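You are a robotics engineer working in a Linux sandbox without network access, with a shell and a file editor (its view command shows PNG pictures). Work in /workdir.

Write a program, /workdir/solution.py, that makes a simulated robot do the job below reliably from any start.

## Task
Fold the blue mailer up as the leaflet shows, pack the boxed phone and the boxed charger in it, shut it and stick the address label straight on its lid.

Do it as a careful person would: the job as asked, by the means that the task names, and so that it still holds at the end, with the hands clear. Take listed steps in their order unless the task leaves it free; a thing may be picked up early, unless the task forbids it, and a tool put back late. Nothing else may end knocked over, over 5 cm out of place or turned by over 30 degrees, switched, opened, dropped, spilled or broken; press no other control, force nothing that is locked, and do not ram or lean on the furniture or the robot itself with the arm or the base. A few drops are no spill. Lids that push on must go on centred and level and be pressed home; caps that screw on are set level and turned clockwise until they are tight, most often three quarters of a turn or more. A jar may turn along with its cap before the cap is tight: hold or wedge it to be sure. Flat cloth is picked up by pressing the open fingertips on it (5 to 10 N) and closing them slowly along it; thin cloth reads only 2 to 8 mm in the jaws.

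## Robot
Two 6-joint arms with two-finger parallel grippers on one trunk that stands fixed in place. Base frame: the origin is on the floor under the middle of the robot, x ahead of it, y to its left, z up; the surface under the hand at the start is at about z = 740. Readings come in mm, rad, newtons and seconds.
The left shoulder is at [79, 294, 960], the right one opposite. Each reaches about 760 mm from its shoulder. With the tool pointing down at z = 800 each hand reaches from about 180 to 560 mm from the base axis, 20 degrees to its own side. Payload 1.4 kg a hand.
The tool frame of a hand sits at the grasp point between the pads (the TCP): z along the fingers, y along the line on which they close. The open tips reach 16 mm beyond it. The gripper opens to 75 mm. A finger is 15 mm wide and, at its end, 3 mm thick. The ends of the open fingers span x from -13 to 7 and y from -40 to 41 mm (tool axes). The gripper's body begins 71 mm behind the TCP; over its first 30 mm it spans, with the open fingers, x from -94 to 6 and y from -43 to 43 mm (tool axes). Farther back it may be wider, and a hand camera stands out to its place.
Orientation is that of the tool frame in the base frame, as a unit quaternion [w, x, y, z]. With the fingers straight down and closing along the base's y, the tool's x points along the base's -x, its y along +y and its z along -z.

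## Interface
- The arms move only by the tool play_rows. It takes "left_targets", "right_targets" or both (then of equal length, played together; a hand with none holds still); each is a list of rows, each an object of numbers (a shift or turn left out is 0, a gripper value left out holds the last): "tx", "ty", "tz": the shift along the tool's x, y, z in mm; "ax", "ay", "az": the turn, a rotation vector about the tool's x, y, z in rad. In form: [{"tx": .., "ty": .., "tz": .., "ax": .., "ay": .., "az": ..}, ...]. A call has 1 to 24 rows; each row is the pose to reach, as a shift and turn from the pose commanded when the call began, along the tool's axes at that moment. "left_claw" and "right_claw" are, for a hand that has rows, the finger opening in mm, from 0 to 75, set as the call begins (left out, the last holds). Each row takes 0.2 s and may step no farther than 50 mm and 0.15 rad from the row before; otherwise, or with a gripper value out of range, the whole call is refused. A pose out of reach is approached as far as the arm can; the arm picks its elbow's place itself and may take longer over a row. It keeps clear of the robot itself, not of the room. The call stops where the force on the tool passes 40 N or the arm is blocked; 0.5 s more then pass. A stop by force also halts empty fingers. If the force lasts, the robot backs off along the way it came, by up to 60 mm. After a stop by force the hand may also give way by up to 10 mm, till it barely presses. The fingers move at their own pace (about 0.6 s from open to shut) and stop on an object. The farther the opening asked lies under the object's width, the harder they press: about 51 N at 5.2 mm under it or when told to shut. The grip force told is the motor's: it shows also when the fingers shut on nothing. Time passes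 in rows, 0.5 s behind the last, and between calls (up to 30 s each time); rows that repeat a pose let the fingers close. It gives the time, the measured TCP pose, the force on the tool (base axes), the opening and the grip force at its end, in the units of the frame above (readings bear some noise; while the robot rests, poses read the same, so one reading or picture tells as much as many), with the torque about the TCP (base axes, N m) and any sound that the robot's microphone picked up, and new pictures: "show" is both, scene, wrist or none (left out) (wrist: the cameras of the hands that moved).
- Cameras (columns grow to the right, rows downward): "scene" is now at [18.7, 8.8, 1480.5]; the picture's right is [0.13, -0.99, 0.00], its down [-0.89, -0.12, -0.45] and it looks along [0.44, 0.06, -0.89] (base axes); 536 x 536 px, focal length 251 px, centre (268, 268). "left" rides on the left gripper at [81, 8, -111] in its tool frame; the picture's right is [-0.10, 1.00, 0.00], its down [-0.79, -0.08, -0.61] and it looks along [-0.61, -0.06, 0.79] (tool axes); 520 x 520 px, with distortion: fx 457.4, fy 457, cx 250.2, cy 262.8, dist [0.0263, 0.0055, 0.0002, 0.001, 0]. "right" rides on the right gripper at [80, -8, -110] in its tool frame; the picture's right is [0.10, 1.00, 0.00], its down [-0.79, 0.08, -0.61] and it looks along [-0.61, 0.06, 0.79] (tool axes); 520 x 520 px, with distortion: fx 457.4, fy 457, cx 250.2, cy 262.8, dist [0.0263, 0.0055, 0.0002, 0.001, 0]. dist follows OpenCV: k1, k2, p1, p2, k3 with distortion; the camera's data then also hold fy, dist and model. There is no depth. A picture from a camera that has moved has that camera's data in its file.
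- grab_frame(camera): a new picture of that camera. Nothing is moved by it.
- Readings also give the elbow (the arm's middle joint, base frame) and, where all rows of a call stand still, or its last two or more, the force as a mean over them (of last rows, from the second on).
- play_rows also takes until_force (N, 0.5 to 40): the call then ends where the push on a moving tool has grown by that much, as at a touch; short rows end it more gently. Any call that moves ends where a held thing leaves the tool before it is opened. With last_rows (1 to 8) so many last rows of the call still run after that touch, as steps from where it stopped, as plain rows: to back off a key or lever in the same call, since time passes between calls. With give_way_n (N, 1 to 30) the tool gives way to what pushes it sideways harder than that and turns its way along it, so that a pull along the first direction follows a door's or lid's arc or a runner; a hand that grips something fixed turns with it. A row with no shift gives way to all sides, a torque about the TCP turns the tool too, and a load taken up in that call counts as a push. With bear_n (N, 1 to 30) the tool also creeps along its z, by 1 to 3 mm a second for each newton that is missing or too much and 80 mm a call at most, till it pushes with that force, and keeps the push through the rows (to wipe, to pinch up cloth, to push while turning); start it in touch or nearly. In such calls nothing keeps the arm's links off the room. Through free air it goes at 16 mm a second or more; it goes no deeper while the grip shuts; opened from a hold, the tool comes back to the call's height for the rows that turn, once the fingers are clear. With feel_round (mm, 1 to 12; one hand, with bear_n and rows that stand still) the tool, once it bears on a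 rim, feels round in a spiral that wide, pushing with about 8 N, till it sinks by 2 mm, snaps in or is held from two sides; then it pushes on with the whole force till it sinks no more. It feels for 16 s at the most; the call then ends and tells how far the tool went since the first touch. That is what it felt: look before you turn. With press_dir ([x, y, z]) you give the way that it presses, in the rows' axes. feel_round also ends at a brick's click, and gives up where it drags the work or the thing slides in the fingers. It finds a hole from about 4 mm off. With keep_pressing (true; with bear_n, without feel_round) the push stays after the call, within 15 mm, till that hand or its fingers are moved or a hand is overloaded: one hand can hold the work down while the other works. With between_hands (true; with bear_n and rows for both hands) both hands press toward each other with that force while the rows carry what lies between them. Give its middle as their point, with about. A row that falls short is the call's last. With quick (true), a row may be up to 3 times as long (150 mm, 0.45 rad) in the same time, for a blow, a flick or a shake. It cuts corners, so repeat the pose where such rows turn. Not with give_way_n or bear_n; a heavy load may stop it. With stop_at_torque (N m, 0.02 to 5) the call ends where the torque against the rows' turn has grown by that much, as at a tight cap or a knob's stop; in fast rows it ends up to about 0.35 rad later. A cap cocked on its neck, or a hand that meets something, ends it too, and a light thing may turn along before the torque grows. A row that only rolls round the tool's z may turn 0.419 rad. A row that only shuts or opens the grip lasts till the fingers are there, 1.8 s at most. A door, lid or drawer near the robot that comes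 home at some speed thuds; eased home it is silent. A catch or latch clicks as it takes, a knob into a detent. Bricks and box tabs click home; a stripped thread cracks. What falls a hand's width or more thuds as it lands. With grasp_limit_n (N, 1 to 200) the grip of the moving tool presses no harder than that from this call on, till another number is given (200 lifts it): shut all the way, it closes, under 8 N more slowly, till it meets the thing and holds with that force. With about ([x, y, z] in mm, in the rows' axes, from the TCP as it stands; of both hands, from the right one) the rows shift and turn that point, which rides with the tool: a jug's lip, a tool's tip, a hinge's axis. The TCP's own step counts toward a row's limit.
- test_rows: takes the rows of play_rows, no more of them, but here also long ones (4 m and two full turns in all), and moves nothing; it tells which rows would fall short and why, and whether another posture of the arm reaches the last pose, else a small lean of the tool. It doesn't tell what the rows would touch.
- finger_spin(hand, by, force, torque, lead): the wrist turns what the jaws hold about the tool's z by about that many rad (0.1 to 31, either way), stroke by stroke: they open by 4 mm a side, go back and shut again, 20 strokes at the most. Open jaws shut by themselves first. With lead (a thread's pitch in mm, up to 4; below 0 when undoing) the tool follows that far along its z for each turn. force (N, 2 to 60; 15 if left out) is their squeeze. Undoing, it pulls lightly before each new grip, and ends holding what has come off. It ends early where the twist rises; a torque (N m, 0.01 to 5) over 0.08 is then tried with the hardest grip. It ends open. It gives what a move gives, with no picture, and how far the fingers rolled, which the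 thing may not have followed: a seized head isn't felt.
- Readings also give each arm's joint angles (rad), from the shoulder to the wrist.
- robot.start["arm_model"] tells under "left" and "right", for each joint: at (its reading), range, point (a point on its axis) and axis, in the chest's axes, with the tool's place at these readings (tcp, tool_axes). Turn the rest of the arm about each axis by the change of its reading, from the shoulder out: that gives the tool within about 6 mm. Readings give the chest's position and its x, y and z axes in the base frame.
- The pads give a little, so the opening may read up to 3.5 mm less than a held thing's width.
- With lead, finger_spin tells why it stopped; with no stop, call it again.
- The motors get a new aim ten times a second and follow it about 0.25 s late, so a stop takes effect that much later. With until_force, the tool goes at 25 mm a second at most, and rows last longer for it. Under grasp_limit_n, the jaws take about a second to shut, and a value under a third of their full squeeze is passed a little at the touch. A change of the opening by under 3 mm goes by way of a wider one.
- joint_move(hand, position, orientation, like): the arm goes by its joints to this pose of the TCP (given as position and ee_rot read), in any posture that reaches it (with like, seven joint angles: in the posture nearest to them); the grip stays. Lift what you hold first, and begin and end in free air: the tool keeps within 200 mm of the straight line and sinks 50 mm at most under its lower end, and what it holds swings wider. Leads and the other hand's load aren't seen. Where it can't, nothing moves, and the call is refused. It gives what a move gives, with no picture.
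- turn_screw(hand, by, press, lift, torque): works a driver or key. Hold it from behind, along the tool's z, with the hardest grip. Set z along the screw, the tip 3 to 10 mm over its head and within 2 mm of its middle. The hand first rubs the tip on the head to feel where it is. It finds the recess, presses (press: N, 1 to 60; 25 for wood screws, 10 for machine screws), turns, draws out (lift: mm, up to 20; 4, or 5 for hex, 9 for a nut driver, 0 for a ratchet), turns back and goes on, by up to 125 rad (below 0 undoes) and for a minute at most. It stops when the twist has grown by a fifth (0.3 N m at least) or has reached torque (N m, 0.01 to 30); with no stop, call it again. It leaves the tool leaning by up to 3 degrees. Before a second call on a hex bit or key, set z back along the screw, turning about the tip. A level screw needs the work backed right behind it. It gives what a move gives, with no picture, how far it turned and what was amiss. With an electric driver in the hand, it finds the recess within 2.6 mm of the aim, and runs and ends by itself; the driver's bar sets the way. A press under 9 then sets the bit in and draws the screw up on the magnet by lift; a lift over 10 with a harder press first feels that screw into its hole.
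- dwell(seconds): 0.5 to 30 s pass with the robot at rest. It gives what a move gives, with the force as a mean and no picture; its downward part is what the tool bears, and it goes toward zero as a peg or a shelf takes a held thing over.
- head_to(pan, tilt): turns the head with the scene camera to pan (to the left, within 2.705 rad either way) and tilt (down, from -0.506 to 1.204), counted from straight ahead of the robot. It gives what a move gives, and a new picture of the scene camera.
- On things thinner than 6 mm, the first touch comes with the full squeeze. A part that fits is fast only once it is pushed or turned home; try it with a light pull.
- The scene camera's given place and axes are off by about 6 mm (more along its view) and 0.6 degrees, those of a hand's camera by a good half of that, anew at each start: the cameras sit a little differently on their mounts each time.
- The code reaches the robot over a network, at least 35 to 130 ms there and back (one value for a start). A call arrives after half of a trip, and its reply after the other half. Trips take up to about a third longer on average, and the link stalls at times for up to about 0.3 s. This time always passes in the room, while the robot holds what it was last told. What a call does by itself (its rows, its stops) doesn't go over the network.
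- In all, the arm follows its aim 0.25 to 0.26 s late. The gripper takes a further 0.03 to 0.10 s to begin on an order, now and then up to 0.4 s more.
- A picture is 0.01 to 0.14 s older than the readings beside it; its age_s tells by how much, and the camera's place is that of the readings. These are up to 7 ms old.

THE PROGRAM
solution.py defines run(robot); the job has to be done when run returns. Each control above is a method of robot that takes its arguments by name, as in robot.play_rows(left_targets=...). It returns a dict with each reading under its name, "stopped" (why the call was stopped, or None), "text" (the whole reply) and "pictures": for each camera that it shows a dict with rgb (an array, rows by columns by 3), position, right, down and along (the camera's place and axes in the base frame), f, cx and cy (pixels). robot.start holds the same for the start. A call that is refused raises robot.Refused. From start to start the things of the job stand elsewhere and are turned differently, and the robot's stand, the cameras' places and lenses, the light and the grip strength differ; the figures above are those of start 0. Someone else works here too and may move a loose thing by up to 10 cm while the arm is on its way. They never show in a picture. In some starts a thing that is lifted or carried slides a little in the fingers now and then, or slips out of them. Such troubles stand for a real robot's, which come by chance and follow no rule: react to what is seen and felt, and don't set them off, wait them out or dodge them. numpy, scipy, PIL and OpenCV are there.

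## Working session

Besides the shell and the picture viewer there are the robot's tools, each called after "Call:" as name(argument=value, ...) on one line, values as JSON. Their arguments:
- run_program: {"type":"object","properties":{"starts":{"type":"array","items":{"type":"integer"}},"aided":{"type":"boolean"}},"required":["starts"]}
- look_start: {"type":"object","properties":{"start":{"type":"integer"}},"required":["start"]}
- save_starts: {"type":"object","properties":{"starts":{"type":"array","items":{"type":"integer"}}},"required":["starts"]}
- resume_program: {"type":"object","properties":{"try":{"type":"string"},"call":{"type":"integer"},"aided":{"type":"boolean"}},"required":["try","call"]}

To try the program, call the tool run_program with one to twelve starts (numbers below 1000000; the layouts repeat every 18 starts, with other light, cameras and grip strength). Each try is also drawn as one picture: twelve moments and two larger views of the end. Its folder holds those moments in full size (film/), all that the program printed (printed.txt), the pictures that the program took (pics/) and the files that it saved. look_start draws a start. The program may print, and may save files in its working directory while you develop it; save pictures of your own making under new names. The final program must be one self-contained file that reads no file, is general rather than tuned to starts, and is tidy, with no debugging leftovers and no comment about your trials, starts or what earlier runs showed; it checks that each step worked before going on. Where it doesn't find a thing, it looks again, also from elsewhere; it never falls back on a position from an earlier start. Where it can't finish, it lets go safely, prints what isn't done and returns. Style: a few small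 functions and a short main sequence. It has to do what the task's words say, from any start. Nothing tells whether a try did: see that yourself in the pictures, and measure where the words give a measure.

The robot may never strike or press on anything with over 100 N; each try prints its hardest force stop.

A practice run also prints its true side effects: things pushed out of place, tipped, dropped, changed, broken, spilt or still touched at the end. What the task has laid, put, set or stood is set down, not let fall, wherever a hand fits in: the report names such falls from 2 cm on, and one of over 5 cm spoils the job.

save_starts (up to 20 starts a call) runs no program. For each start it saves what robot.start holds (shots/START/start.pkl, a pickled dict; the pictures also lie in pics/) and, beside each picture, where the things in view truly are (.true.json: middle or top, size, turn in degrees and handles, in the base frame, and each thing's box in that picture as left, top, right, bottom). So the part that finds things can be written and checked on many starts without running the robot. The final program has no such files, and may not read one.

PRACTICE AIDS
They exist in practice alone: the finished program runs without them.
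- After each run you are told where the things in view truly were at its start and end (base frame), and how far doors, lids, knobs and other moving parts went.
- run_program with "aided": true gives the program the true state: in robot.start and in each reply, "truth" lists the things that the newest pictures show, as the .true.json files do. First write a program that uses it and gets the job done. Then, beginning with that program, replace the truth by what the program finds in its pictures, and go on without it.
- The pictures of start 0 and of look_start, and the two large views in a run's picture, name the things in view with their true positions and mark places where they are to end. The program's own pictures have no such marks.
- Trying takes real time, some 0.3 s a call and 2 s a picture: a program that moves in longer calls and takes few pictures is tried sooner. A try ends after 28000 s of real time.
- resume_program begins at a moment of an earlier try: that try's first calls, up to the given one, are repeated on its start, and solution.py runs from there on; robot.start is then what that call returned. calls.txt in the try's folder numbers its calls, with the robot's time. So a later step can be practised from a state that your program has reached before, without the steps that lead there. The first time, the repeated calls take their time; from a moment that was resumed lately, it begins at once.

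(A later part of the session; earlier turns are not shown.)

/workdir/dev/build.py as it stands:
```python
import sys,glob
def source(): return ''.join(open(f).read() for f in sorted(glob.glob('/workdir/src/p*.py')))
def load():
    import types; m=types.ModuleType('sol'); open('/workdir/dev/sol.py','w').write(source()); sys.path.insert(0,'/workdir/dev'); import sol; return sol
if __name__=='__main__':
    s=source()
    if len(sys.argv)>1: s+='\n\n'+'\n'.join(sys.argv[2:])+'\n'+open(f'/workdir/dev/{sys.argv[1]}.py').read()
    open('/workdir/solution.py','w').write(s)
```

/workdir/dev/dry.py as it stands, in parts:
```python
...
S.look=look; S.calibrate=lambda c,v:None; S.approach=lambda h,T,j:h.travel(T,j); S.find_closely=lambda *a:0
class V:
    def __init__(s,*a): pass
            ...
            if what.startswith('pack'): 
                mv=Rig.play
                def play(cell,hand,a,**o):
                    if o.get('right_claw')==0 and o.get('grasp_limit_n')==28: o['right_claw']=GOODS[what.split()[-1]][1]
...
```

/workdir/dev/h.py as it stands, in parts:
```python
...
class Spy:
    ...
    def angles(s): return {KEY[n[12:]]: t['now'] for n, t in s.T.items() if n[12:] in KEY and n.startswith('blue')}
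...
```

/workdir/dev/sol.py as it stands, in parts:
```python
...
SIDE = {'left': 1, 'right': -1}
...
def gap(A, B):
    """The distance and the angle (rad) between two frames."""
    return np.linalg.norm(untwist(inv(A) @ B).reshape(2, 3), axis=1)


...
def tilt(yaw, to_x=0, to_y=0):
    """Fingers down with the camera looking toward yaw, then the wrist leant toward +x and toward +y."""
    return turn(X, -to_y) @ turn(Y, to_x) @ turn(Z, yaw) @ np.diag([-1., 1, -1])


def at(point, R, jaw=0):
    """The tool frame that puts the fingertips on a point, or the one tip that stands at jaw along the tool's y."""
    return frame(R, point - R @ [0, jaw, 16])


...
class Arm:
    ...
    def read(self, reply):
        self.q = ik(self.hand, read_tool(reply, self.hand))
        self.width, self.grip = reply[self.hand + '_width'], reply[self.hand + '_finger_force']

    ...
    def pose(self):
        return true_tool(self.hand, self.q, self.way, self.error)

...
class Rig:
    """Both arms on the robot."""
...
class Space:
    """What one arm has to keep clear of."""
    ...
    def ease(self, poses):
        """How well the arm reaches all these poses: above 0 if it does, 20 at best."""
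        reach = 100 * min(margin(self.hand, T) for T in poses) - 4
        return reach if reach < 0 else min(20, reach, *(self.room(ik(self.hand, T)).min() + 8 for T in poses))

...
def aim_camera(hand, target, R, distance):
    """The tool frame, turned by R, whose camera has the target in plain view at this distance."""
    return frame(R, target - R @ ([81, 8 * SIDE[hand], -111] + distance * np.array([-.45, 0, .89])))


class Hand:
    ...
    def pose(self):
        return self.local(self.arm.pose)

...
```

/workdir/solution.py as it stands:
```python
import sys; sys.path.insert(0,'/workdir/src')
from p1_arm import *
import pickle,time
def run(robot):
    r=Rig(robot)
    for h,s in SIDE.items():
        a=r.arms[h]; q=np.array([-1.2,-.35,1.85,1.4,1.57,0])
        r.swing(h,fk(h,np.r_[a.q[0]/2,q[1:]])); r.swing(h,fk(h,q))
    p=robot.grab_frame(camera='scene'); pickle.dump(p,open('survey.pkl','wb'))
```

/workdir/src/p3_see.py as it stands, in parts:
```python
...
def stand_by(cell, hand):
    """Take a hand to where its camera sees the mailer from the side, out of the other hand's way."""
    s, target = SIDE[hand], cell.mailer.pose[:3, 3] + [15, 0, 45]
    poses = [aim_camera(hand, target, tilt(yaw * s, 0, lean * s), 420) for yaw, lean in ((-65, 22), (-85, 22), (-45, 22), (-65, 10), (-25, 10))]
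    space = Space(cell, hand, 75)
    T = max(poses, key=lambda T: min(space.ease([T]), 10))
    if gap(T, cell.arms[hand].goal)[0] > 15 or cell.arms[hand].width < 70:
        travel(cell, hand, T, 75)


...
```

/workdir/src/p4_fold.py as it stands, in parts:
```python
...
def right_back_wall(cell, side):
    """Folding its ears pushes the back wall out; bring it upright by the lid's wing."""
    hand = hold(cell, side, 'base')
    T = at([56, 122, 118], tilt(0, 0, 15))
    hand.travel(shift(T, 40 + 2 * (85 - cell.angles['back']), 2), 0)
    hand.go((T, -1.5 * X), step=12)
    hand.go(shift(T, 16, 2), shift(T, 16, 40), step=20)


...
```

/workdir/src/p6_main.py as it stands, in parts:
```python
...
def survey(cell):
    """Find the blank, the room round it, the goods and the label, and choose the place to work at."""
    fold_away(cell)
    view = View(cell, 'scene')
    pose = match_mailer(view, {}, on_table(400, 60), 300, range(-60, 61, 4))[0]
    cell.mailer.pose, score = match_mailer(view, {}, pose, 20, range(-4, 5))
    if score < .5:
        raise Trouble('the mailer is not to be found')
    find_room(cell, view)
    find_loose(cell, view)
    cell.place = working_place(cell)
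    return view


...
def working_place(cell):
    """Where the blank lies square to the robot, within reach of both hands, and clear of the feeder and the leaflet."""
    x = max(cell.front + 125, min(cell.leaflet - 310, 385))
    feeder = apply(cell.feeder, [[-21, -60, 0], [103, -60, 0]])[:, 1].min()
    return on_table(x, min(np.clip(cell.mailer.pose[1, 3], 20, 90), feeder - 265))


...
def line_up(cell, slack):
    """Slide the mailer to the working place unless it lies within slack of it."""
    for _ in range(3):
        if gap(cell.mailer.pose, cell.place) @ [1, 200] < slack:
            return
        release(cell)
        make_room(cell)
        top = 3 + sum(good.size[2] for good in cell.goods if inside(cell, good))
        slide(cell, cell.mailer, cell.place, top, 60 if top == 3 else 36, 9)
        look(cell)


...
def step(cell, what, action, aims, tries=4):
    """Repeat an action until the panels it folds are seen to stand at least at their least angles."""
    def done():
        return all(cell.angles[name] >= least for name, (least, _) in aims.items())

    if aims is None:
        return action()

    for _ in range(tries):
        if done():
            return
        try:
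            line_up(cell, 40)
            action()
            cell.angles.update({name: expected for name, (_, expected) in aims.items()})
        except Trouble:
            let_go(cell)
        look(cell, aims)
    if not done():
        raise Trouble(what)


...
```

```bash
cd /workdir && python3 - <<'E'
s=open('src/p6_main.py').read()
s=s.replace('''    x = max(cell.front + 125, min(cell.leaflet - 310, 385))
''','''    x = max(cell.front + (125 if cell.angles['front'] < 60 else 75), min(cell.leaflet - (300 if cell.angles['back'] < 60 else 170), 370))
''').replace("np.clip(cell.mailer.pose[1, 3], 20, 90)","np.clip(cell.mailer.pose[1, 3], 25, 60)")
s=s.replace('''    for _ in range(3):
        if gap(cell.mailer.pose, cell.place)''','''    cell.place = working_place(cell)
    for _ in range(3):
        if gap(cell.mailer.pose, cell.place)''').replace("line_up(cell, 40)","line_up(cell, 30)")
open('src/p6_main.py','w').write(s)
s=open('src/p4_fold.py').read()
s=s.replace("T = at([56, 122, 118], tilt(0, 0, 15))","T = at([58, 122, 122], tilt(0, -14, 20))")
open('src/p4_fold.py','w').write(s)
E
cd dev && timeout 500 python3 dry.py 1 8 9 15 6; cd .. && python3 dev/build.py h "UNTIL=5" "TRUTH=1"
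```

```text
start 1 [476. 256.] -8 -> [401.  60.]
TROUBLE a pose lies beyond the left arm ['    stand_by(cell, hand)', '  File "/workdir/dev/sol.py", line 758, in stand_by', '    ~~~~~~^^^^^^^^^^^^^^^^^^^']
calls 16 rows 191 3s
start 8 [456.2 102.6] 19 -> [406.2  60. ]
prepared 51 517 7s
TROUBLE a pose lies beyond the left arm ['    S.look=look; S.calibrate=lambda c,v:None; S.approach=lambda h,T,j:h.travel(T,j); S.find_closely=lambda *a:0', '  File "/workdir/dev/sol.py", line 469, in travel', '    ~~~~~~^^^^^^^^^^^^^^^^^^^^^^^^^^^^^^^^^^^^^^^^^^^^^^^^^^^^^^']
calls 267 rows 2233 23s
   stand_by:758 l T {'tuck': -21, ('front ear', 1): -19}
   learn_arms:1416 r T {'wallR': -17}
   stand_by:758 r T {('front ear', -1): -19, ('outer', -1): -17, ('top', -1): -19, ('inner', -1): -18}
   raise_back:956 l T {'table': -22}
   raise_back:960 l {'reach': np.float64(-0.01)}
   raise_back:961 l {'reach': np.float64(-0.01)}
   fold_back:1003 l {'reach': np.float64(-0.01)}
   hold:855 r T {('outer', -1): -21, ('front ear', -1): -22, ('top', -1): -23, ('inner', -1): -22, ('back ear', -1): -11}
   fold_back_ear:1024 l T {'reach': np.float64(0.01)}
   hold:855 l T {('front ear', 1): -22, ('back ear', 1): -11}
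   fold_side:1100 r {'otherbody': -27}
   fold_side:1100 l {'otherbody': -27}
start 9 [325.9  35.5] -30 -> [335.9   0.8]
prepared 63 601 7sTraceback (most recent call last):
  File "/workdir/dev/dry.py", line 55, in <module>
    Rig.play=play; action(); Rig.play=mv
                   ~~~~~~^^
  File "/workdir/dev/sol.py", line 1483, in <lambda>
    yield f'pack the {good.name}', lambda: pack(cell, good), None
                                           ~~~~^^^^^^^^^^^^
  File "/workdir/dev/sol.py", line 1260, in pack
    release(cell)
    ~~~~~~~^^^^^^
  File "/workdir/dev/sol.py", line 864, in release
    Hand(cell, hand).lift()
    ~~~~~~~~~~~~~~~~~~~~~^^
  File "/workdir/dev/sol.py", line 486, in lift
    self.go(self.pose, shift(self.pose, z=height), **options)
    ~~~~~~~^^^^^^^^^^^^^^^^^^^^^^^^^^^^^^^^^^^^^^^^^^^^^^^^^^
  File "/workdir/dev/sol.py", line 465, in go
    self.cell.move(self.name, [(self.world(T), np.r_[R @ push[:3], self.flip[1, 1] * R @ np.r_[push, NIL][3:6]])
    ~~~~~~~~~~~~~~^^^^^^^^^^^^^^^^^^^^^^^^^^^^^^^^^^^^^^^^^^^^^^^^^^^^^^^^^^^^^^^^^^^^^^^^^^^^^^^^^^^^^^^^^^^^^^
                               for T, push in pairs], **options)
                               ^^^^^^^^^^^^^^^^^^^^^^^^^^^^^^^^^
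  File "/workdir/dev/dry.py", line 36, in move
    _move(cell,hand,path,**kw)
    ~~~~~^^^^^^^^^^^^^^^^^^^^^
  File "/workdir/dev/sol.py", line 265, in move
    self.play(hand, aims[k:k + 24], **options)
    ~~~~~~~~~^^^^^^^^^^^^^^^^^^^^^^^^^^^^^^^^^
  File "/workdir/dev/dry.py", line 54, in play
    mv(cell,hand,a,**o)
    ~~^^^^^^^^^^^^^^^^^
  File "/workdir/dev/dry.py", line 54, in play
    mv(cell,hand,a,**o)
    ~~^^^^^^^^^^^^^^^^^
  File "/workdir/dev/dry.py", line 54, in play
    mv(cell,hand,a,**o)
    ~~^^^^^^^^^^^^^^^^^
  [Previous line repeated 989 more times]
RecursionError: maximum recursion depth exceeded
```

```bash
cd /workdir && python3 - <<'E'
s=open('src/p3_see.py').read()
a=s.index("    s, target = SIDE[hand], cell.mailer.pose[:3, 3] + [15, 0, 45]"); b=s.index("    if gap(T, cell.arms[hand].goal)[0] > 15")
s=s[:a]+'''    s, target, space = SIDE[hand], cell.mailer.pose[:3, 3] + [15, 0, 45], Space(cell, hand, 75)
    options = sorted(((yaw, to_x, to_y, far) for yaw in (-65, -85, -45, -20, 10) for to_x in (0, -15, -30) for to_y in (22, 10, -5)
                      for far in (420, 360, 300)), key=lambda option: np.abs(np.subtract(option, (-65, 0, 22, 420))) @ [1, 1, 2, 1])
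    poses = (aim_camera(hand, target, tilt(yaw * s, to_x, to_y * s), far) for yaw, to_x, to_y, far in options)
    T = next((T for T in poses if space.ease([T]) > 8), cell.arms[hand].goal)
'''+s[b:]
open('src/p3_see.py','w').write(s)
s=open('dev/dry.py').read()
s=s.replace("                mv=Rig.play\n","").replace("class V:","mv=Rig.play\nclass V:")
open('dev/dry.py','w').write(s)
E
cd dev && timeout 500 python3 dry.py 1 9 15 6 | cut -c1-200; cd .. && python3 dev/build.py h "UNTIL=5" "TRUTH=1"
```

```text
start 1 [476. 256.] -8 -> [401.  60.]
prepared 53 646 15s
TROUBLE a pose lies beyond the right arm ['    hand.travel(shift(T, z=815 - good.pose[2, 3]), force=weight, without=good)', '  File "/workdir/dev/sol.py", line 469, in travel', '    ~~~~~~^^^^^^^^^^^^
calls 286 rows 2485 51s
   stand_by:759 l T {'reach': np.float64(-0.03), 'other': -51, 'otherbody': -86, 'tuck': -21, ('front ear', 1): -19}
   stand_by:759 r T {('front ear', -1): -18, ('outer', -1): -17, ('top', -1): -19, ('inner', -1): -18, ('wing', -1): -11}
   slide:886 r T {'tuck': -16, 'lid': -19, ('wing', -1): -10}
   slide:887 r T {'lid': -19}
   slide:889 l {'reach': np.float64(-0.03), 'other': -56, 'otherbody': -79}
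   slide:890 l {'reach': np.float64(-0.03), 'other': -56, 'otherbody': -79}
   slide:891 l {'reach': np.float64(-0.03), 'other': -56, 'otherbody': -86}
   raise_back:957 l T {'table': -22}
   hold:856 r T {('outer', -1): -21, ('front ear', -1): -22, ('top', -1): -23, ('inner', -1): -22, ('back ear', -1): -11}
   hold:856 l T {('front ear', 1): -22, ('back ear', 1): -11}
   fold_back_ear:1025 r T {'reach': np.float64(0.05), ('wing', -1): -21, 'wallR': -41}
   fold_back_ear:1026 r {'wallR': -14}
   fold_back_ear:1027 r {'wallR': -13}
   fold_side:1101 r {'otherbody': -27}
   fold_side:1101 l {'otherbody': -27}
start 9 [325.9  35.5] -30 -> [335.9   0.8]
prepared 63 601 19s
calls 443 rows 3510 81s
   stand_by:759 l T {'tuck': -21, ('front ear', 1): -15, 'plate': -10}
   stand_by:759 r T {('front ear', -1): -15, ('top', -1): -17, ('inner', -1): -18, ('outer', -1): -17}
   raise_back:957 l T {'table': -22}
   hold:856 r T {('outer', -1): -21, ('front ear', -1): -22, ('top', -1): -23, ('inner', -1): -22, ('back ear', -1): -11, 'plate': -11}
   hold:857 r T {'plate': -11}
   hold:856 l T {('front ear', 1): -22, ('back ear', 1): -11, 'plate': -11, ('wing', 1): -22}
   hold:857 l T {'plate': -11}
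   fold_side:1101 r {'otherbody': -27}
   seat_wall:1119 r {'plate': -22}
   seat_wall:1121 r T {'plate': -22}
   start_side:1075 l {'feeder': -12}
   fold_side:1101 l {'otherbody': -27}
   seat_wall:1119 l {'plate': -22}
   seat_wall:1121 l T {'plate': -22}
   fold_tuck:1158 r {'reach': np.float64(-0.01)}
   shut_lid:1181 r T {'tuck': -26}
   shut_lid:1191 r {'plate': -18, 'pole': -22}
   take_label:1329 l {'feeder': -10}
   lay_label:1346 l {'otherbody': -27}
   lay_label:1347 l {'otherbody': -27}
   lay_label:1349 l {'otherbody': -27}
   lay_label:1350 l {'otherbody': -35}
   smooth_label:1369 l T {'otherbody': -47}
   smooth_label:1369 l {'otherbody': -40}
   smooth_label:1370 l {'otherbody': -37}
   smooth_label:1371 l {'otherbody': -47}
start 15 [294.4  96.8] 37 -> [314.4  60. ]
prepared 43 526 18s
calls 426 rows 3527 94s
   stand_by:759 l T {'leaflet': -25, 'tuck': -20, 'plate': -29, ('front ear', 1): -16}
   learn_arms:1417 r T {'wallR': -16}
   stand_by:759 r T {'plate': -26, ('front ear', -1): -15, ('top', -1): -16, ('inner', -1): -17, ('outer', -1): -16}
   raise_back:957 l T {'leaflet': -23, 'table': -22}
   raise_back:958 l {'leaflet': -23}
   raise_back:959 l {'leaflet': -29}
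   raise_back:961 l {'leaflet': -28}
   raise_back:962 l {'leaflet': -28}
   fold_front:987 l T {'plate': -9}
   fold_back:1002 l T {'leaflet': -28}
   fold_back:1003 l {'leaflet': -24}
   fold_back:1004 l {'leaflet': -28}
   release:865 r {'plate': -22}
   hold:856 r T {'plate': -32, ('front ear', -1): -22, ('top', -1): -23, ('inner', -1): -22, ('outer', -1): -21, ('back ear', -1): -11}
   hold:857 r T {'plate': -31}
   hold:857 r {'plate': -14}
   fold_back_ear:1025 l T {'reach': np.float64(0.04)}
   fold_back_ear:1029 l {'plate': -10}
   fold_front_ear:1038 l T {'plate': -21}
   fold_front_ear:1039 l {'plate': -25}
   hold:856 l T {'plate': -31, ('front ear', 1): -22, ('back ear', 1): -11, ('wing', 1): -22}
   hold:857 l T {'plate': -31}
   hold:857 l {'plate': -14}
   fold_back_ear:1025 r T {'charger': -12}
   fold_back_ear:1029 r {'plate': -10}
   fold_front_ear:1038 r T {'plate': -21}
   fold_front_ear:1039 r {'plate': -25}
   fold_side:1094 r {'plate': -23}
   fold_side:1095 r {'plate': -12}
   fold_side:1098 r {'plate': -15}
   fold_side:1099 r {'plate': -28}
   fold_side:1100 r {'plate': -28}
   fold_side:1101 r {'plate': -20, 'otherbody': -27}
   seat_wall:1109 r {'plate': -20}
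   seat_wall:1118 r {'plate': -20}
   seat_wall:1119 r {'plate': -27}
   seat_wall:1121 r T {'plate': -27}
   seat_wall:1121 r {'plate': -14}
   seat_wall:1122 r {'plate': -14}
   release:865 l {'plate': -22}
   start_side:1073 l T {'feeder': -21}
   start_side:1075 l {'feeder': -14}
   fold_side:1091 l T {'reach': np.float64(0.04), 'feeder': -29}
   fold_side:1092 l {'feeder': -12}
   fold_side:1093 l {'feeder': -9}
   fold_side:1094 l {'feeder': -9, 'plate': -23}
   fold_side:1095 l {'plate': -12}
   fold_side:1098 l {'plate': -15}
   fold_side:1099 l {'plate': -28}
   fold_side:1100 l {'plate': -28}
   fold_side:1101 l {'plate': -20, 'otherbody': -28}
   seat_wall:1109 l {'plate': -20}
   seat_wall:1118 l {'plate': -20}
   seat_wall:1119 l {'plate': -27}
   seat_wall:1121 l T {'plate': -27}
   seat_wall:1121 l {'plate': -14}
   seat_wall:1122 l {'plate': -14}
   pack:1266 r T {'reach': np.float64(0.04), 'otherbody': -39}
   pack:1278 r T {'tuck': -13, 'otherbody': -36}
   pack:1283 r {'reach': np.float64(0.04), 'otherbody': -39}
   shut_lid:1181 r T {'tuck': -26}
   shut_lid:1191 r {'pole': -43, 'plate': -32}
   take_label:1329 l {'feeder': -15}
   take_label:1330 l {'feeder': -10}
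   take_label:1332 l {'feeder': -9}
   lay_label:1341 l T {'otherbody': -52, 'other': -32}
   lay_label:1343 l {'other': -20, 'otherbody': -33}
   lay_label:1344 l {'other': -16, 'otherbody': -26}
   lay_label:1346 l {'otherbody': -27}
   lay_label:1347 l {'otherbody': -27}
   lay_label:1349 l {'otherbody': -27}
   lay_label:1350 l {'otherbody': -35}
   smooth_label:1369 l T {'otherbody': -47}
   smooth_label:1369 l {'otherbody': -40}
   smooth_label:1370 l {'otherbody': -37}
   smooth_label:1371 l {'otherbody': -47}
start 6 [360.  68.] 33 -> [325.  60.]
prepared 41 467 12s
calls 433 rows 3462 72s
   stand_by:759 l T {'tuck': -21, ('front ear', 1): -16, 'plate': -19}
   learn_arms:1417 r T {'wallR': -25}
   stand_by:759 r T {('front ear', -1): -15, ('top', -1): -16, ('inner', -1): -17, ('outer', -1): -16, 'plate': -18}
   raise_back:957 l T {'table': -22}
   release:865 r {'plate': -16}
   hold:856 r T {('outer', -1): -21, ('front ear', -1): -22, ('top', -1): -23, ('inner', -1): -22, ('back ear', -1): -11, 'plate': -22}
   hold:857 r T {'plate': -22}
   hold:857 r {'plate': -9}
   fold_front_ear:1038 l T {'plate': -10}
   fold_front_ear:1039 l {'plate': -15}
   hold:856 l T {('front ear', 1): -22, ('back ear', 1): -11, 'plate': -22, ('wing', 1): -22}
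   hold:857 l T {'plate': -22}
   hold:857 l {'plate': -9}
   fold_front_ear:1038 r T {'plate': -10}
   fold_front_ear:1039 r {'plate': -15}
   fold_side:1094 r {'plate': -15}
   fold_side:1098 r {'plate': -9}
   fold_side:1099 r {'plate': -18}
   fold_side:1100 r {'plate': -17}
   fold_side:1101 r {'plate': -12, 'otherbody': -27}
   seat_wall:1109 r {'plate': -12}
   seat_wall:1118 r {'plate': -12}
   seat_wall:1119 r {'plate': -27}
   seat_wall:1121 r T {'plate': -27}
   release:865 l {'plate': -16}
   fold_side:1094 l {'plate': -15}
   fold_side:1098 l {'plate': -9}
   fold_side:1099 l {'plate': -18}
   fold_side:1100 l {'plate': -17}
   fold_side:1101 l {'plate': -12, 'otherbody': -27}
   seat_wall:1109 l {'plate': -12}
   seat_wall:1118 l {'plate': -12}
   seat_wall:1119 l {'plate': -27}
   seat_wall:1121 l T {'plate': -27}
   shut_lid:1181 r T {'tuck': -26}
   shut_lid:1191 r {'pole': -37, 'plate': -25}
   take_label:1329 l {'feeder': -10}
   lay_label:1346 l {'otherbody': -27}
   lay_label:1347 l {'otherbody': -27}
   lay_label:1349 l {'otherbody': -27}
   lay_label:1350 l {'otherbody': -35}
   smooth_label:1369 l T {'otherbody': -47}
   smooth_label:1369 l {'otherbody': -40}
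   smooth_label:1370 l {'otherbody': -37}
   smooth_label:1371 l {'otherbody': -47}
```

Call:
run_program(starts=[0,4,6], aided=true)

```text
start 0: the program ran to its end; ended at 476 s after 269 calls; force stops 0; side effects: pc mailer right inner is still touched; picture: runs/077_start0/film.png
truly, at the start (base frame, mm): blue mailer middle [376.0, 36.0, 741.0], turned -86.0 degrees; boxed phone middle [547.0, -158.0, 749.0], turned 46.0 degrees; blue mailer inside top [380.0, 37.0, 743.0], turned -86.0 degrees; boxed charger middle [366.0, -279.0, 750.0], turned 77.0 degrees; address label middle [414.0, 384.0, 815.0], turned -90.0 degrees; blue mailer left wall top middle [363.0, 196.0, 741.0], turned to -0.0 degrees (shut 90.0, open 0.0); blue mailer left outer wall middle [366.0, 161.0, 741.0], turned to -0.0 degrees (shut 90.0, open 0.0); blue mailer left inner wall middle [360.0, 229.0, 741.0], turned to -0.0 degrees (shut 90.0, open 0.0); blue mailer left front ear middle [286.0, 142.0, 741.0], turned to -0.0 degrees (shut 90.0, open 0.0); blue mailer left back ear middle [448.0, 155.0, 741.0], turned to 0.0 degrees (shut 90.0, open 0.0); blue mailer front wall middle [293.0, 30.0, 741.0], turned to 0.0 degrees (shut 90.0, open 0.0); blue mailer right front ear middle [303.0, -82.0, 741.0], turned to -0.0 degrees (shut 90.0, open 0.0); blue mailer back wall middle [459.0, 43.0, 741.0], turned to -0.0 degrees (shut 90.0, open 0.0); blue mailer left lid wing middle [531.0, 154.0, 741.0], turned to 0.0 degrees (shut 90.0, open 0.0); label feeder middle [457.0, 384.0, 777.0], turned -90.0 degrees; blue mailer right inner wall middle [391.0, -157.0, 741.0], turned to -0.0 degrees (shut 90.0, open 0.0)
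truly, at the end (base frame, mm): blue mailer middle [373.0, 35.0, 742.0], turned -89.0 degrees; boxed phone middle [547.0, -158.0, 749.0], turned 46.0 degrees; blue mailer inside top [377.0, 35.0, 743.0], turned -89.0 degrees; boxed charger middle [366.0, -279.0, 750.0], turned 77.0 degrees; address label middle [414.0, 384.0, 815.0], turned -90.0 degrees; blue mailer right inner wall middle [377.0, -159.0, 741.0], turned to 0.5 degrees (shut 90.0, open 0.0); blue mailer right wall top middle [377.0, -125.0, 741.0], turned to 0.1 degrees (shut 90.0, open 0.0); blue mailer right outer wall middle [376.0, -90.0, 742.0], turned to -0.8 degrees (shut 90.0, open 0.0); blue mailer right back ear middle [435.0, -76.0, 771.0], turned to -6.4 degrees (shut 90.0, open 0.0); blue mailer right front ear middle [319.0, -79.0, 772.0], turned to -2.6 degrees (shut 90.0, open 0.0); blue mailer right lid wing middle [446.0, -68.0, 853.0], turned to 0.0 degrees (shut 90.0, open 0.0); blue mailer left lid wing middle [442.0, 142.0, 853.0], turned to 0.0 degrees (shut 90.0, open 0.0); blue mailer back wall middle [430.0, 36.0, 773.0], turned to 79.6 degrees (shut 90.0, open 0.0); blue mailer front wall middle [318.0, 34.0, 773.0], turned to 82.7 degrees (shut 90.0, open 0.0); blue mailer tuck flap middle [456.0, 37.0, 930.0], turned to 0.5 degrees (shut 90.0, open 0.0); blue mailer left front ear middle [314.0, 146.0, 771.0], turned to -2.6 degrees (shut 90.0, open 0.0)
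truly, parts that move: blue mailer left wall top turns from 90 (shut) to 0 (open) degrees: -0 at the start, -0 to -0 on the way, -0 at the end; blue mailer left outer wall turns from 90 (shut) to 0 (open) degrees: -0 at the start, -0 to 0.7 on the way, 0 at the end; blue mailer left inner wall turns from 90 (shut) to 0 (open) degrees: -0 at the start, -0 to -0 on the way, -0 at the end; blue mailer left front ear turns from 90 (shut) to 0 (open) degrees: -0 at the start, -13.3 to 0.3 on the way, -2.6 at the end; blue mailer left back ear turns from 90 (shut) to 0 (open) degrees: 0 at the start, -20.4 to 0.1 on the way, -6.4 at the end; blue mailer front wall turns from 90 (shut) to 0 (open) degrees: 0 at the start, 0 to 143.8 on the way, 82.7 at the end; blue mailer right front ear turns from 90 (shut) to 0 (open) degrees: -0 at the start, -13.3 to 0.1 on the way, -2.6 at the end; blue mailer back wall turns from 90 (shut) to 0 (open) degrees: -0 at the start, -0.3 to 145.1 on the way, 79.6 at the end
fold the left back ear 269 M[373 35 1.1] lfe=-3 lbe=-6 F=83 rfe=-3 B=80 rbe=-6

start 4: the program ran to its end; ended at 414 s after 219 calls; force stops 0; side effects: none; picture: runs/077_start4/film.png
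truly, at the start (base frame, mm): blue mailer middle [440.0, -14.0, 741.0], turned -105.0 degrees; boxed phone middle [364.0, -302.0, 749.0], turned 64.0 degrees; blue mailer inside top [444.0, -15.0, 743.0], turned -105.0 degrees; boxed charger middle [546.0, -330.0, 750.0], turned -28.0 degrees; address label middle [462.0, 419.0, 815.0], turned -104.0 degrees; blue mailer left front ear middle [391.0, 116.0, 741.0], turned to -0.0 degrees (shut 90.0, open 0.0); blue mailer right inner wall middle [388.0, -201.0, 741.0], turned to -0.0 degrees (shut 90.0, open 0.0); blue mailer front wall middle [360.0, 8.0, 741.0], turned to 0.0 degrees (shut 90.0, open 0.0); blue mailer right wall top middle [397.0, -168.0, 741.0], turned to -0.0 degrees (shut 90.0, open 0.0); blue mailer right outer wall middle [407.0, -134.0, 741.0], turned to -0.0 degrees (shut 90.0, open 0.0); blue mailer right front ear middle [331.0, -101.0, 741.0], turned to -0.0 degrees (shut 90.0, open 0.0); blue mailer left outer wall middle [473.0, 107.0, 741.0], turned to -0.0 degrees (shut 90.0, open 0.0); blue mailer left wall top middle [482.0, 140.0, 741.0], turned to -0.0 degrees (shut 90.0, open 0.0); blue mailer left inner wall middle [491.0, 173.0, 741.0], turned to -0.0 degrees (shut 90.0, open 0.0); blue mailer right back ear middle [489.0, -144.0, 741.0], turned to 0.0 degrees (shut 90.0, open 0.0); blue mailer left back ear middle [548.0, 73.0, 741.0], turned to 0.0 degrees (shut 90.0, open 0.0)
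truly, at the end (base frame, mm): blue mailer middle [403.0, 22.0, 742.0], turned -97.0 degrees; boxed phone middle [363.0, -329.0, 749.0], turned 64.0 degrees; blue mailer inside top [407.0, 21.0, 743.0], turned -97.0 degrees; boxed charger middle [515.0, -329.0, 750.0], turned -28.0 degrees; address label middle [462.0, 419.0, 815.0], turned -104.0 degrees; blue mailer left front ear middle [337.0, 144.0, 747.0], turned to 0.0 degrees (shut 90.0, open 0.0); blue mailer right inner wall middle [377.0, -170.0, 742.0], turned to -0.0 degrees (shut 90.0, open 0.0); blue mailer right wall top middle [382.0, -137.0, 742.0], turned to -0.0 degrees (shut 90.0, open 0.0); blue mailer left inner wall middle [428.0, 214.0, 742.0], turned to -0.0 degrees (shut 90.0, open 0.0); blue mailer left wall top middle [423.0, 180.0, 742.0], turned to -0.0 degrees (shut 90.0, open 0.0); blue mailer right outer wall middle [386.0, -102.0, 742.0], turned to 0.1 degrees (shut 90.0, open 0.0); blue mailer left outer wall middle [419.0, 146.0, 742.0], turned to 0.0 degrees (shut 90.0, open 0.0); blue mailer right front ear middle [308.0, -79.0, 747.0], turned to 0.1 degrees (shut 90.0, open 0.0); blue mailer right back ear middle [469.0, -100.0, 742.0], turned to 0.0 degrees (shut 90.0, open 0.0); blue mailer left back ear middle [498.0, 123.0, 742.0], turned to 0.0 degrees (shut 90.0, open 0.0); blue mailer front wall middle [321.0, 32.0, 748.0], turned to 11.3 degrees (shut 90.0, open 0.0)
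truly, parts that move: blue mailer left front ear turns from 90 (shut) to 0 (open) degrees: -0 at the start, -0 to -0 on the way, 0 at the end; blue mailer right inner wall turns from 90 (shut) to 0 (open) degrees: -0 at the start, -0 to -0 on the way, -0 at the end; blue mailer front wall turns from 90 (shut) to 0 (open) degrees: 0 at the start, 0 to 38.5 on the way, 11.3 at the end; blue mailer right wall top turns from 90 (shut) to 0 (open) degrees: -0 at the start, -0 to -0 on the way, -0 at the end; blue mailer right outer wall turns from 90 (shut) to 0 (open) degrees: -0 at the start, -0 to 0.1 on the way, 0.1 at the end; blue mailer right front ear turns from 90 (shut) to 0 (open) degrees: -0 at the start, -0 to 0.2 on the way, 0.1 at the end; blue mailer left outer wall turns from 90 (shut) to 0 (open) degrees: -0 at the start, -0 to 0.2 on the way, 0 at the end; blue mailer left wall top turns from 90 (shut) to 0 (open) degrees: -0 at the start, -0 to -0 on the way, -0 at the end
raise the back wall FAILED Trouble('raise the back wall') 219 M[403 22 -7.4] F=11

start 6: the program ran to its end; ended at 522 s after 336 calls; force stops 0; side effects: none; picture: runs/077_start6/film.png
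truly, at the start (base frame, mm): blue mailer middle [364.0, 65.0, 741.0], turned -57.0 degrees; boxed phone middle [240.0, -214.0, 749.0], turned -38.0 degrees; blue mailer inside top [367.0, 67.0, 743.0], turned -57.0 degrees; boxed charger middle [351.0, -260.0, 750.0], turned 174.0 degrees; address label middle [397.0, 407.0, 815.0], turned -68.0 degrees; blue mailer left outer wall middle [296.0, 169.0, 741.0], turned to -0.0 degrees (shut 90.0, open 0.0); blue mailer left wall top middle [277.0, 199.0, 741.0], turned to -0.0 degrees (shut 90.0, open 0.0); blue mailer left front ear middle [234.0, 114.0, 741.0], turned to -0.0 degrees (shut 90.0, open 0.0); blue mailer left back ear middle [371.0, 203.0, 741.0], turned to 0.0 degrees (shut 90.0, open 0.0); blue mailer front wall middle [295.0, 19.0, 741.0], turned to 0.0 degrees (shut 90.0, open 0.0); blue mailer left inner wall middle [258.0, 227.0, 741.0], turned to -0.0 degrees (shut 90.0, open 0.0); blue mailer back wall middle [434.0, 110.0, 741.0], turned to -0.0 degrees (shut 90.0, open 0.0); blue mailer right front ear middle [357.0, -74.0, 741.0], turned to -0.0 degrees (shut 90.0, open 0.0); blue mailer left lid wing middle [444.0, 242.0, 741.0], turned to 0.0 degrees (shut 90.0, open 0.0); blue mailer lid middle [502.0, 154.0, 741.0], turned to -0.0 degrees (shut 90.0, open 0.0); blue mailer right outer wall middle [432.0, -40.0, 741.0], turned to -0.0 degrees (shut 90.0, open 0.0)
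truly, at the end (base frame, mm): blue mailer middle [328.0, 54.0, 742.0], turned -69.0 degrees; boxed phone middle [240.0, -214.0, 749.0], turned -38.0 degrees; blue mailer inside top [331.0, 56.0, 743.0], turned -69.0 degrees; boxed charger middle [351.0, -260.0, 750.0], turned 174.0 degrees; address label middle [397.0, 407.0, 815.0], turned -68.0 degrees; blue mailer left inner wall middle [258.0, 235.0, 742.0], turned to -0.0 degrees (shut 90.0, open 0.0); blue mailer left wall top middle [270.0, 204.0, 742.0], turned to -0.0 degrees (shut 90.0, open 0.0); blue mailer right front ear middle [292.0, -80.0, 742.0], turned to 0.0 degrees (shut 90.0, open 0.0); blue mailer left outer wall middle [283.0, 171.0, 742.0], turned to 0.0 degrees (shut 90.0, open 0.0); blue mailer left back ear middle [363.0, 189.0, 742.0], turned to 0.0 degrees (shut 90.0, open 0.0); blue mailer right wall top middle [385.0, -95.0, 742.0], turned to 0.0 degrees (shut 90.0, open 0.0); blue mailer right outer wall middle [372.0, -62.0, 742.0], turned to 0.0 degrees (shut 90.0, open 0.0); blue mailer right inner wall middle [397.0, -127.0, 742.0], turned to 0.0 degrees (shut 90.0, open 0.0); blue mailer left front ear middle [211.0, 130.0, 742.0], turned to 0.0 degrees (shut 90.0, open 0.0); blue mailer left lid wing middle [443.0, 211.0, 742.0], turned to 0.1 degrees (shut 90.0, open 0.0); blue mailer front wall middle [250.0, 25.0, 742.0], turned to 0.4 degrees (shut 90.0, open 0.0)
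truly, parts that move: blue mailer left outer wall turns from 90 (shut) to 0 (open) degrees: -0 at the start, -0 to 0.1 on the way, 0 at the end; blue mailer left wall top turns from 90 (shut) to 0 (open) degrees: -0 at the start, -0 to -0 on the way, -0 at the end; blue mailer left front ear turns from 90 (shut) to 0 (open) degrees: -0 at the start, -0 to -0 on the way, 0 at the end; blue mailer left back ear turns from 90 (shut) to 0 (open) degrees: 0 at the start, 0 to 0 on the way, 0 at the end; blue mailer front wall turns from 90 (shut) to 0 (open) degrees: 0 at the start, 0 to 0.4 on the way, 0.4 at the end; blue mailer left inner wall turns from 90 (shut) to 0 (open) degrees: -0 at the start, -0 to -0 on the way, -0 at the end; blue mailer back wall turns from 90 (shut) to 0 (open) degrees: -0 at the start, -0.1 to 0.1 on the way, 0 at the end; blue mailer right front ear turns from 90 (shut) to 0 (open) degrees: -0 at the start, -0 to -0 on the way, 0 at the end
start the front wall FAILED Trouble('start the front wall') 336 M[328 54 20.9]
```

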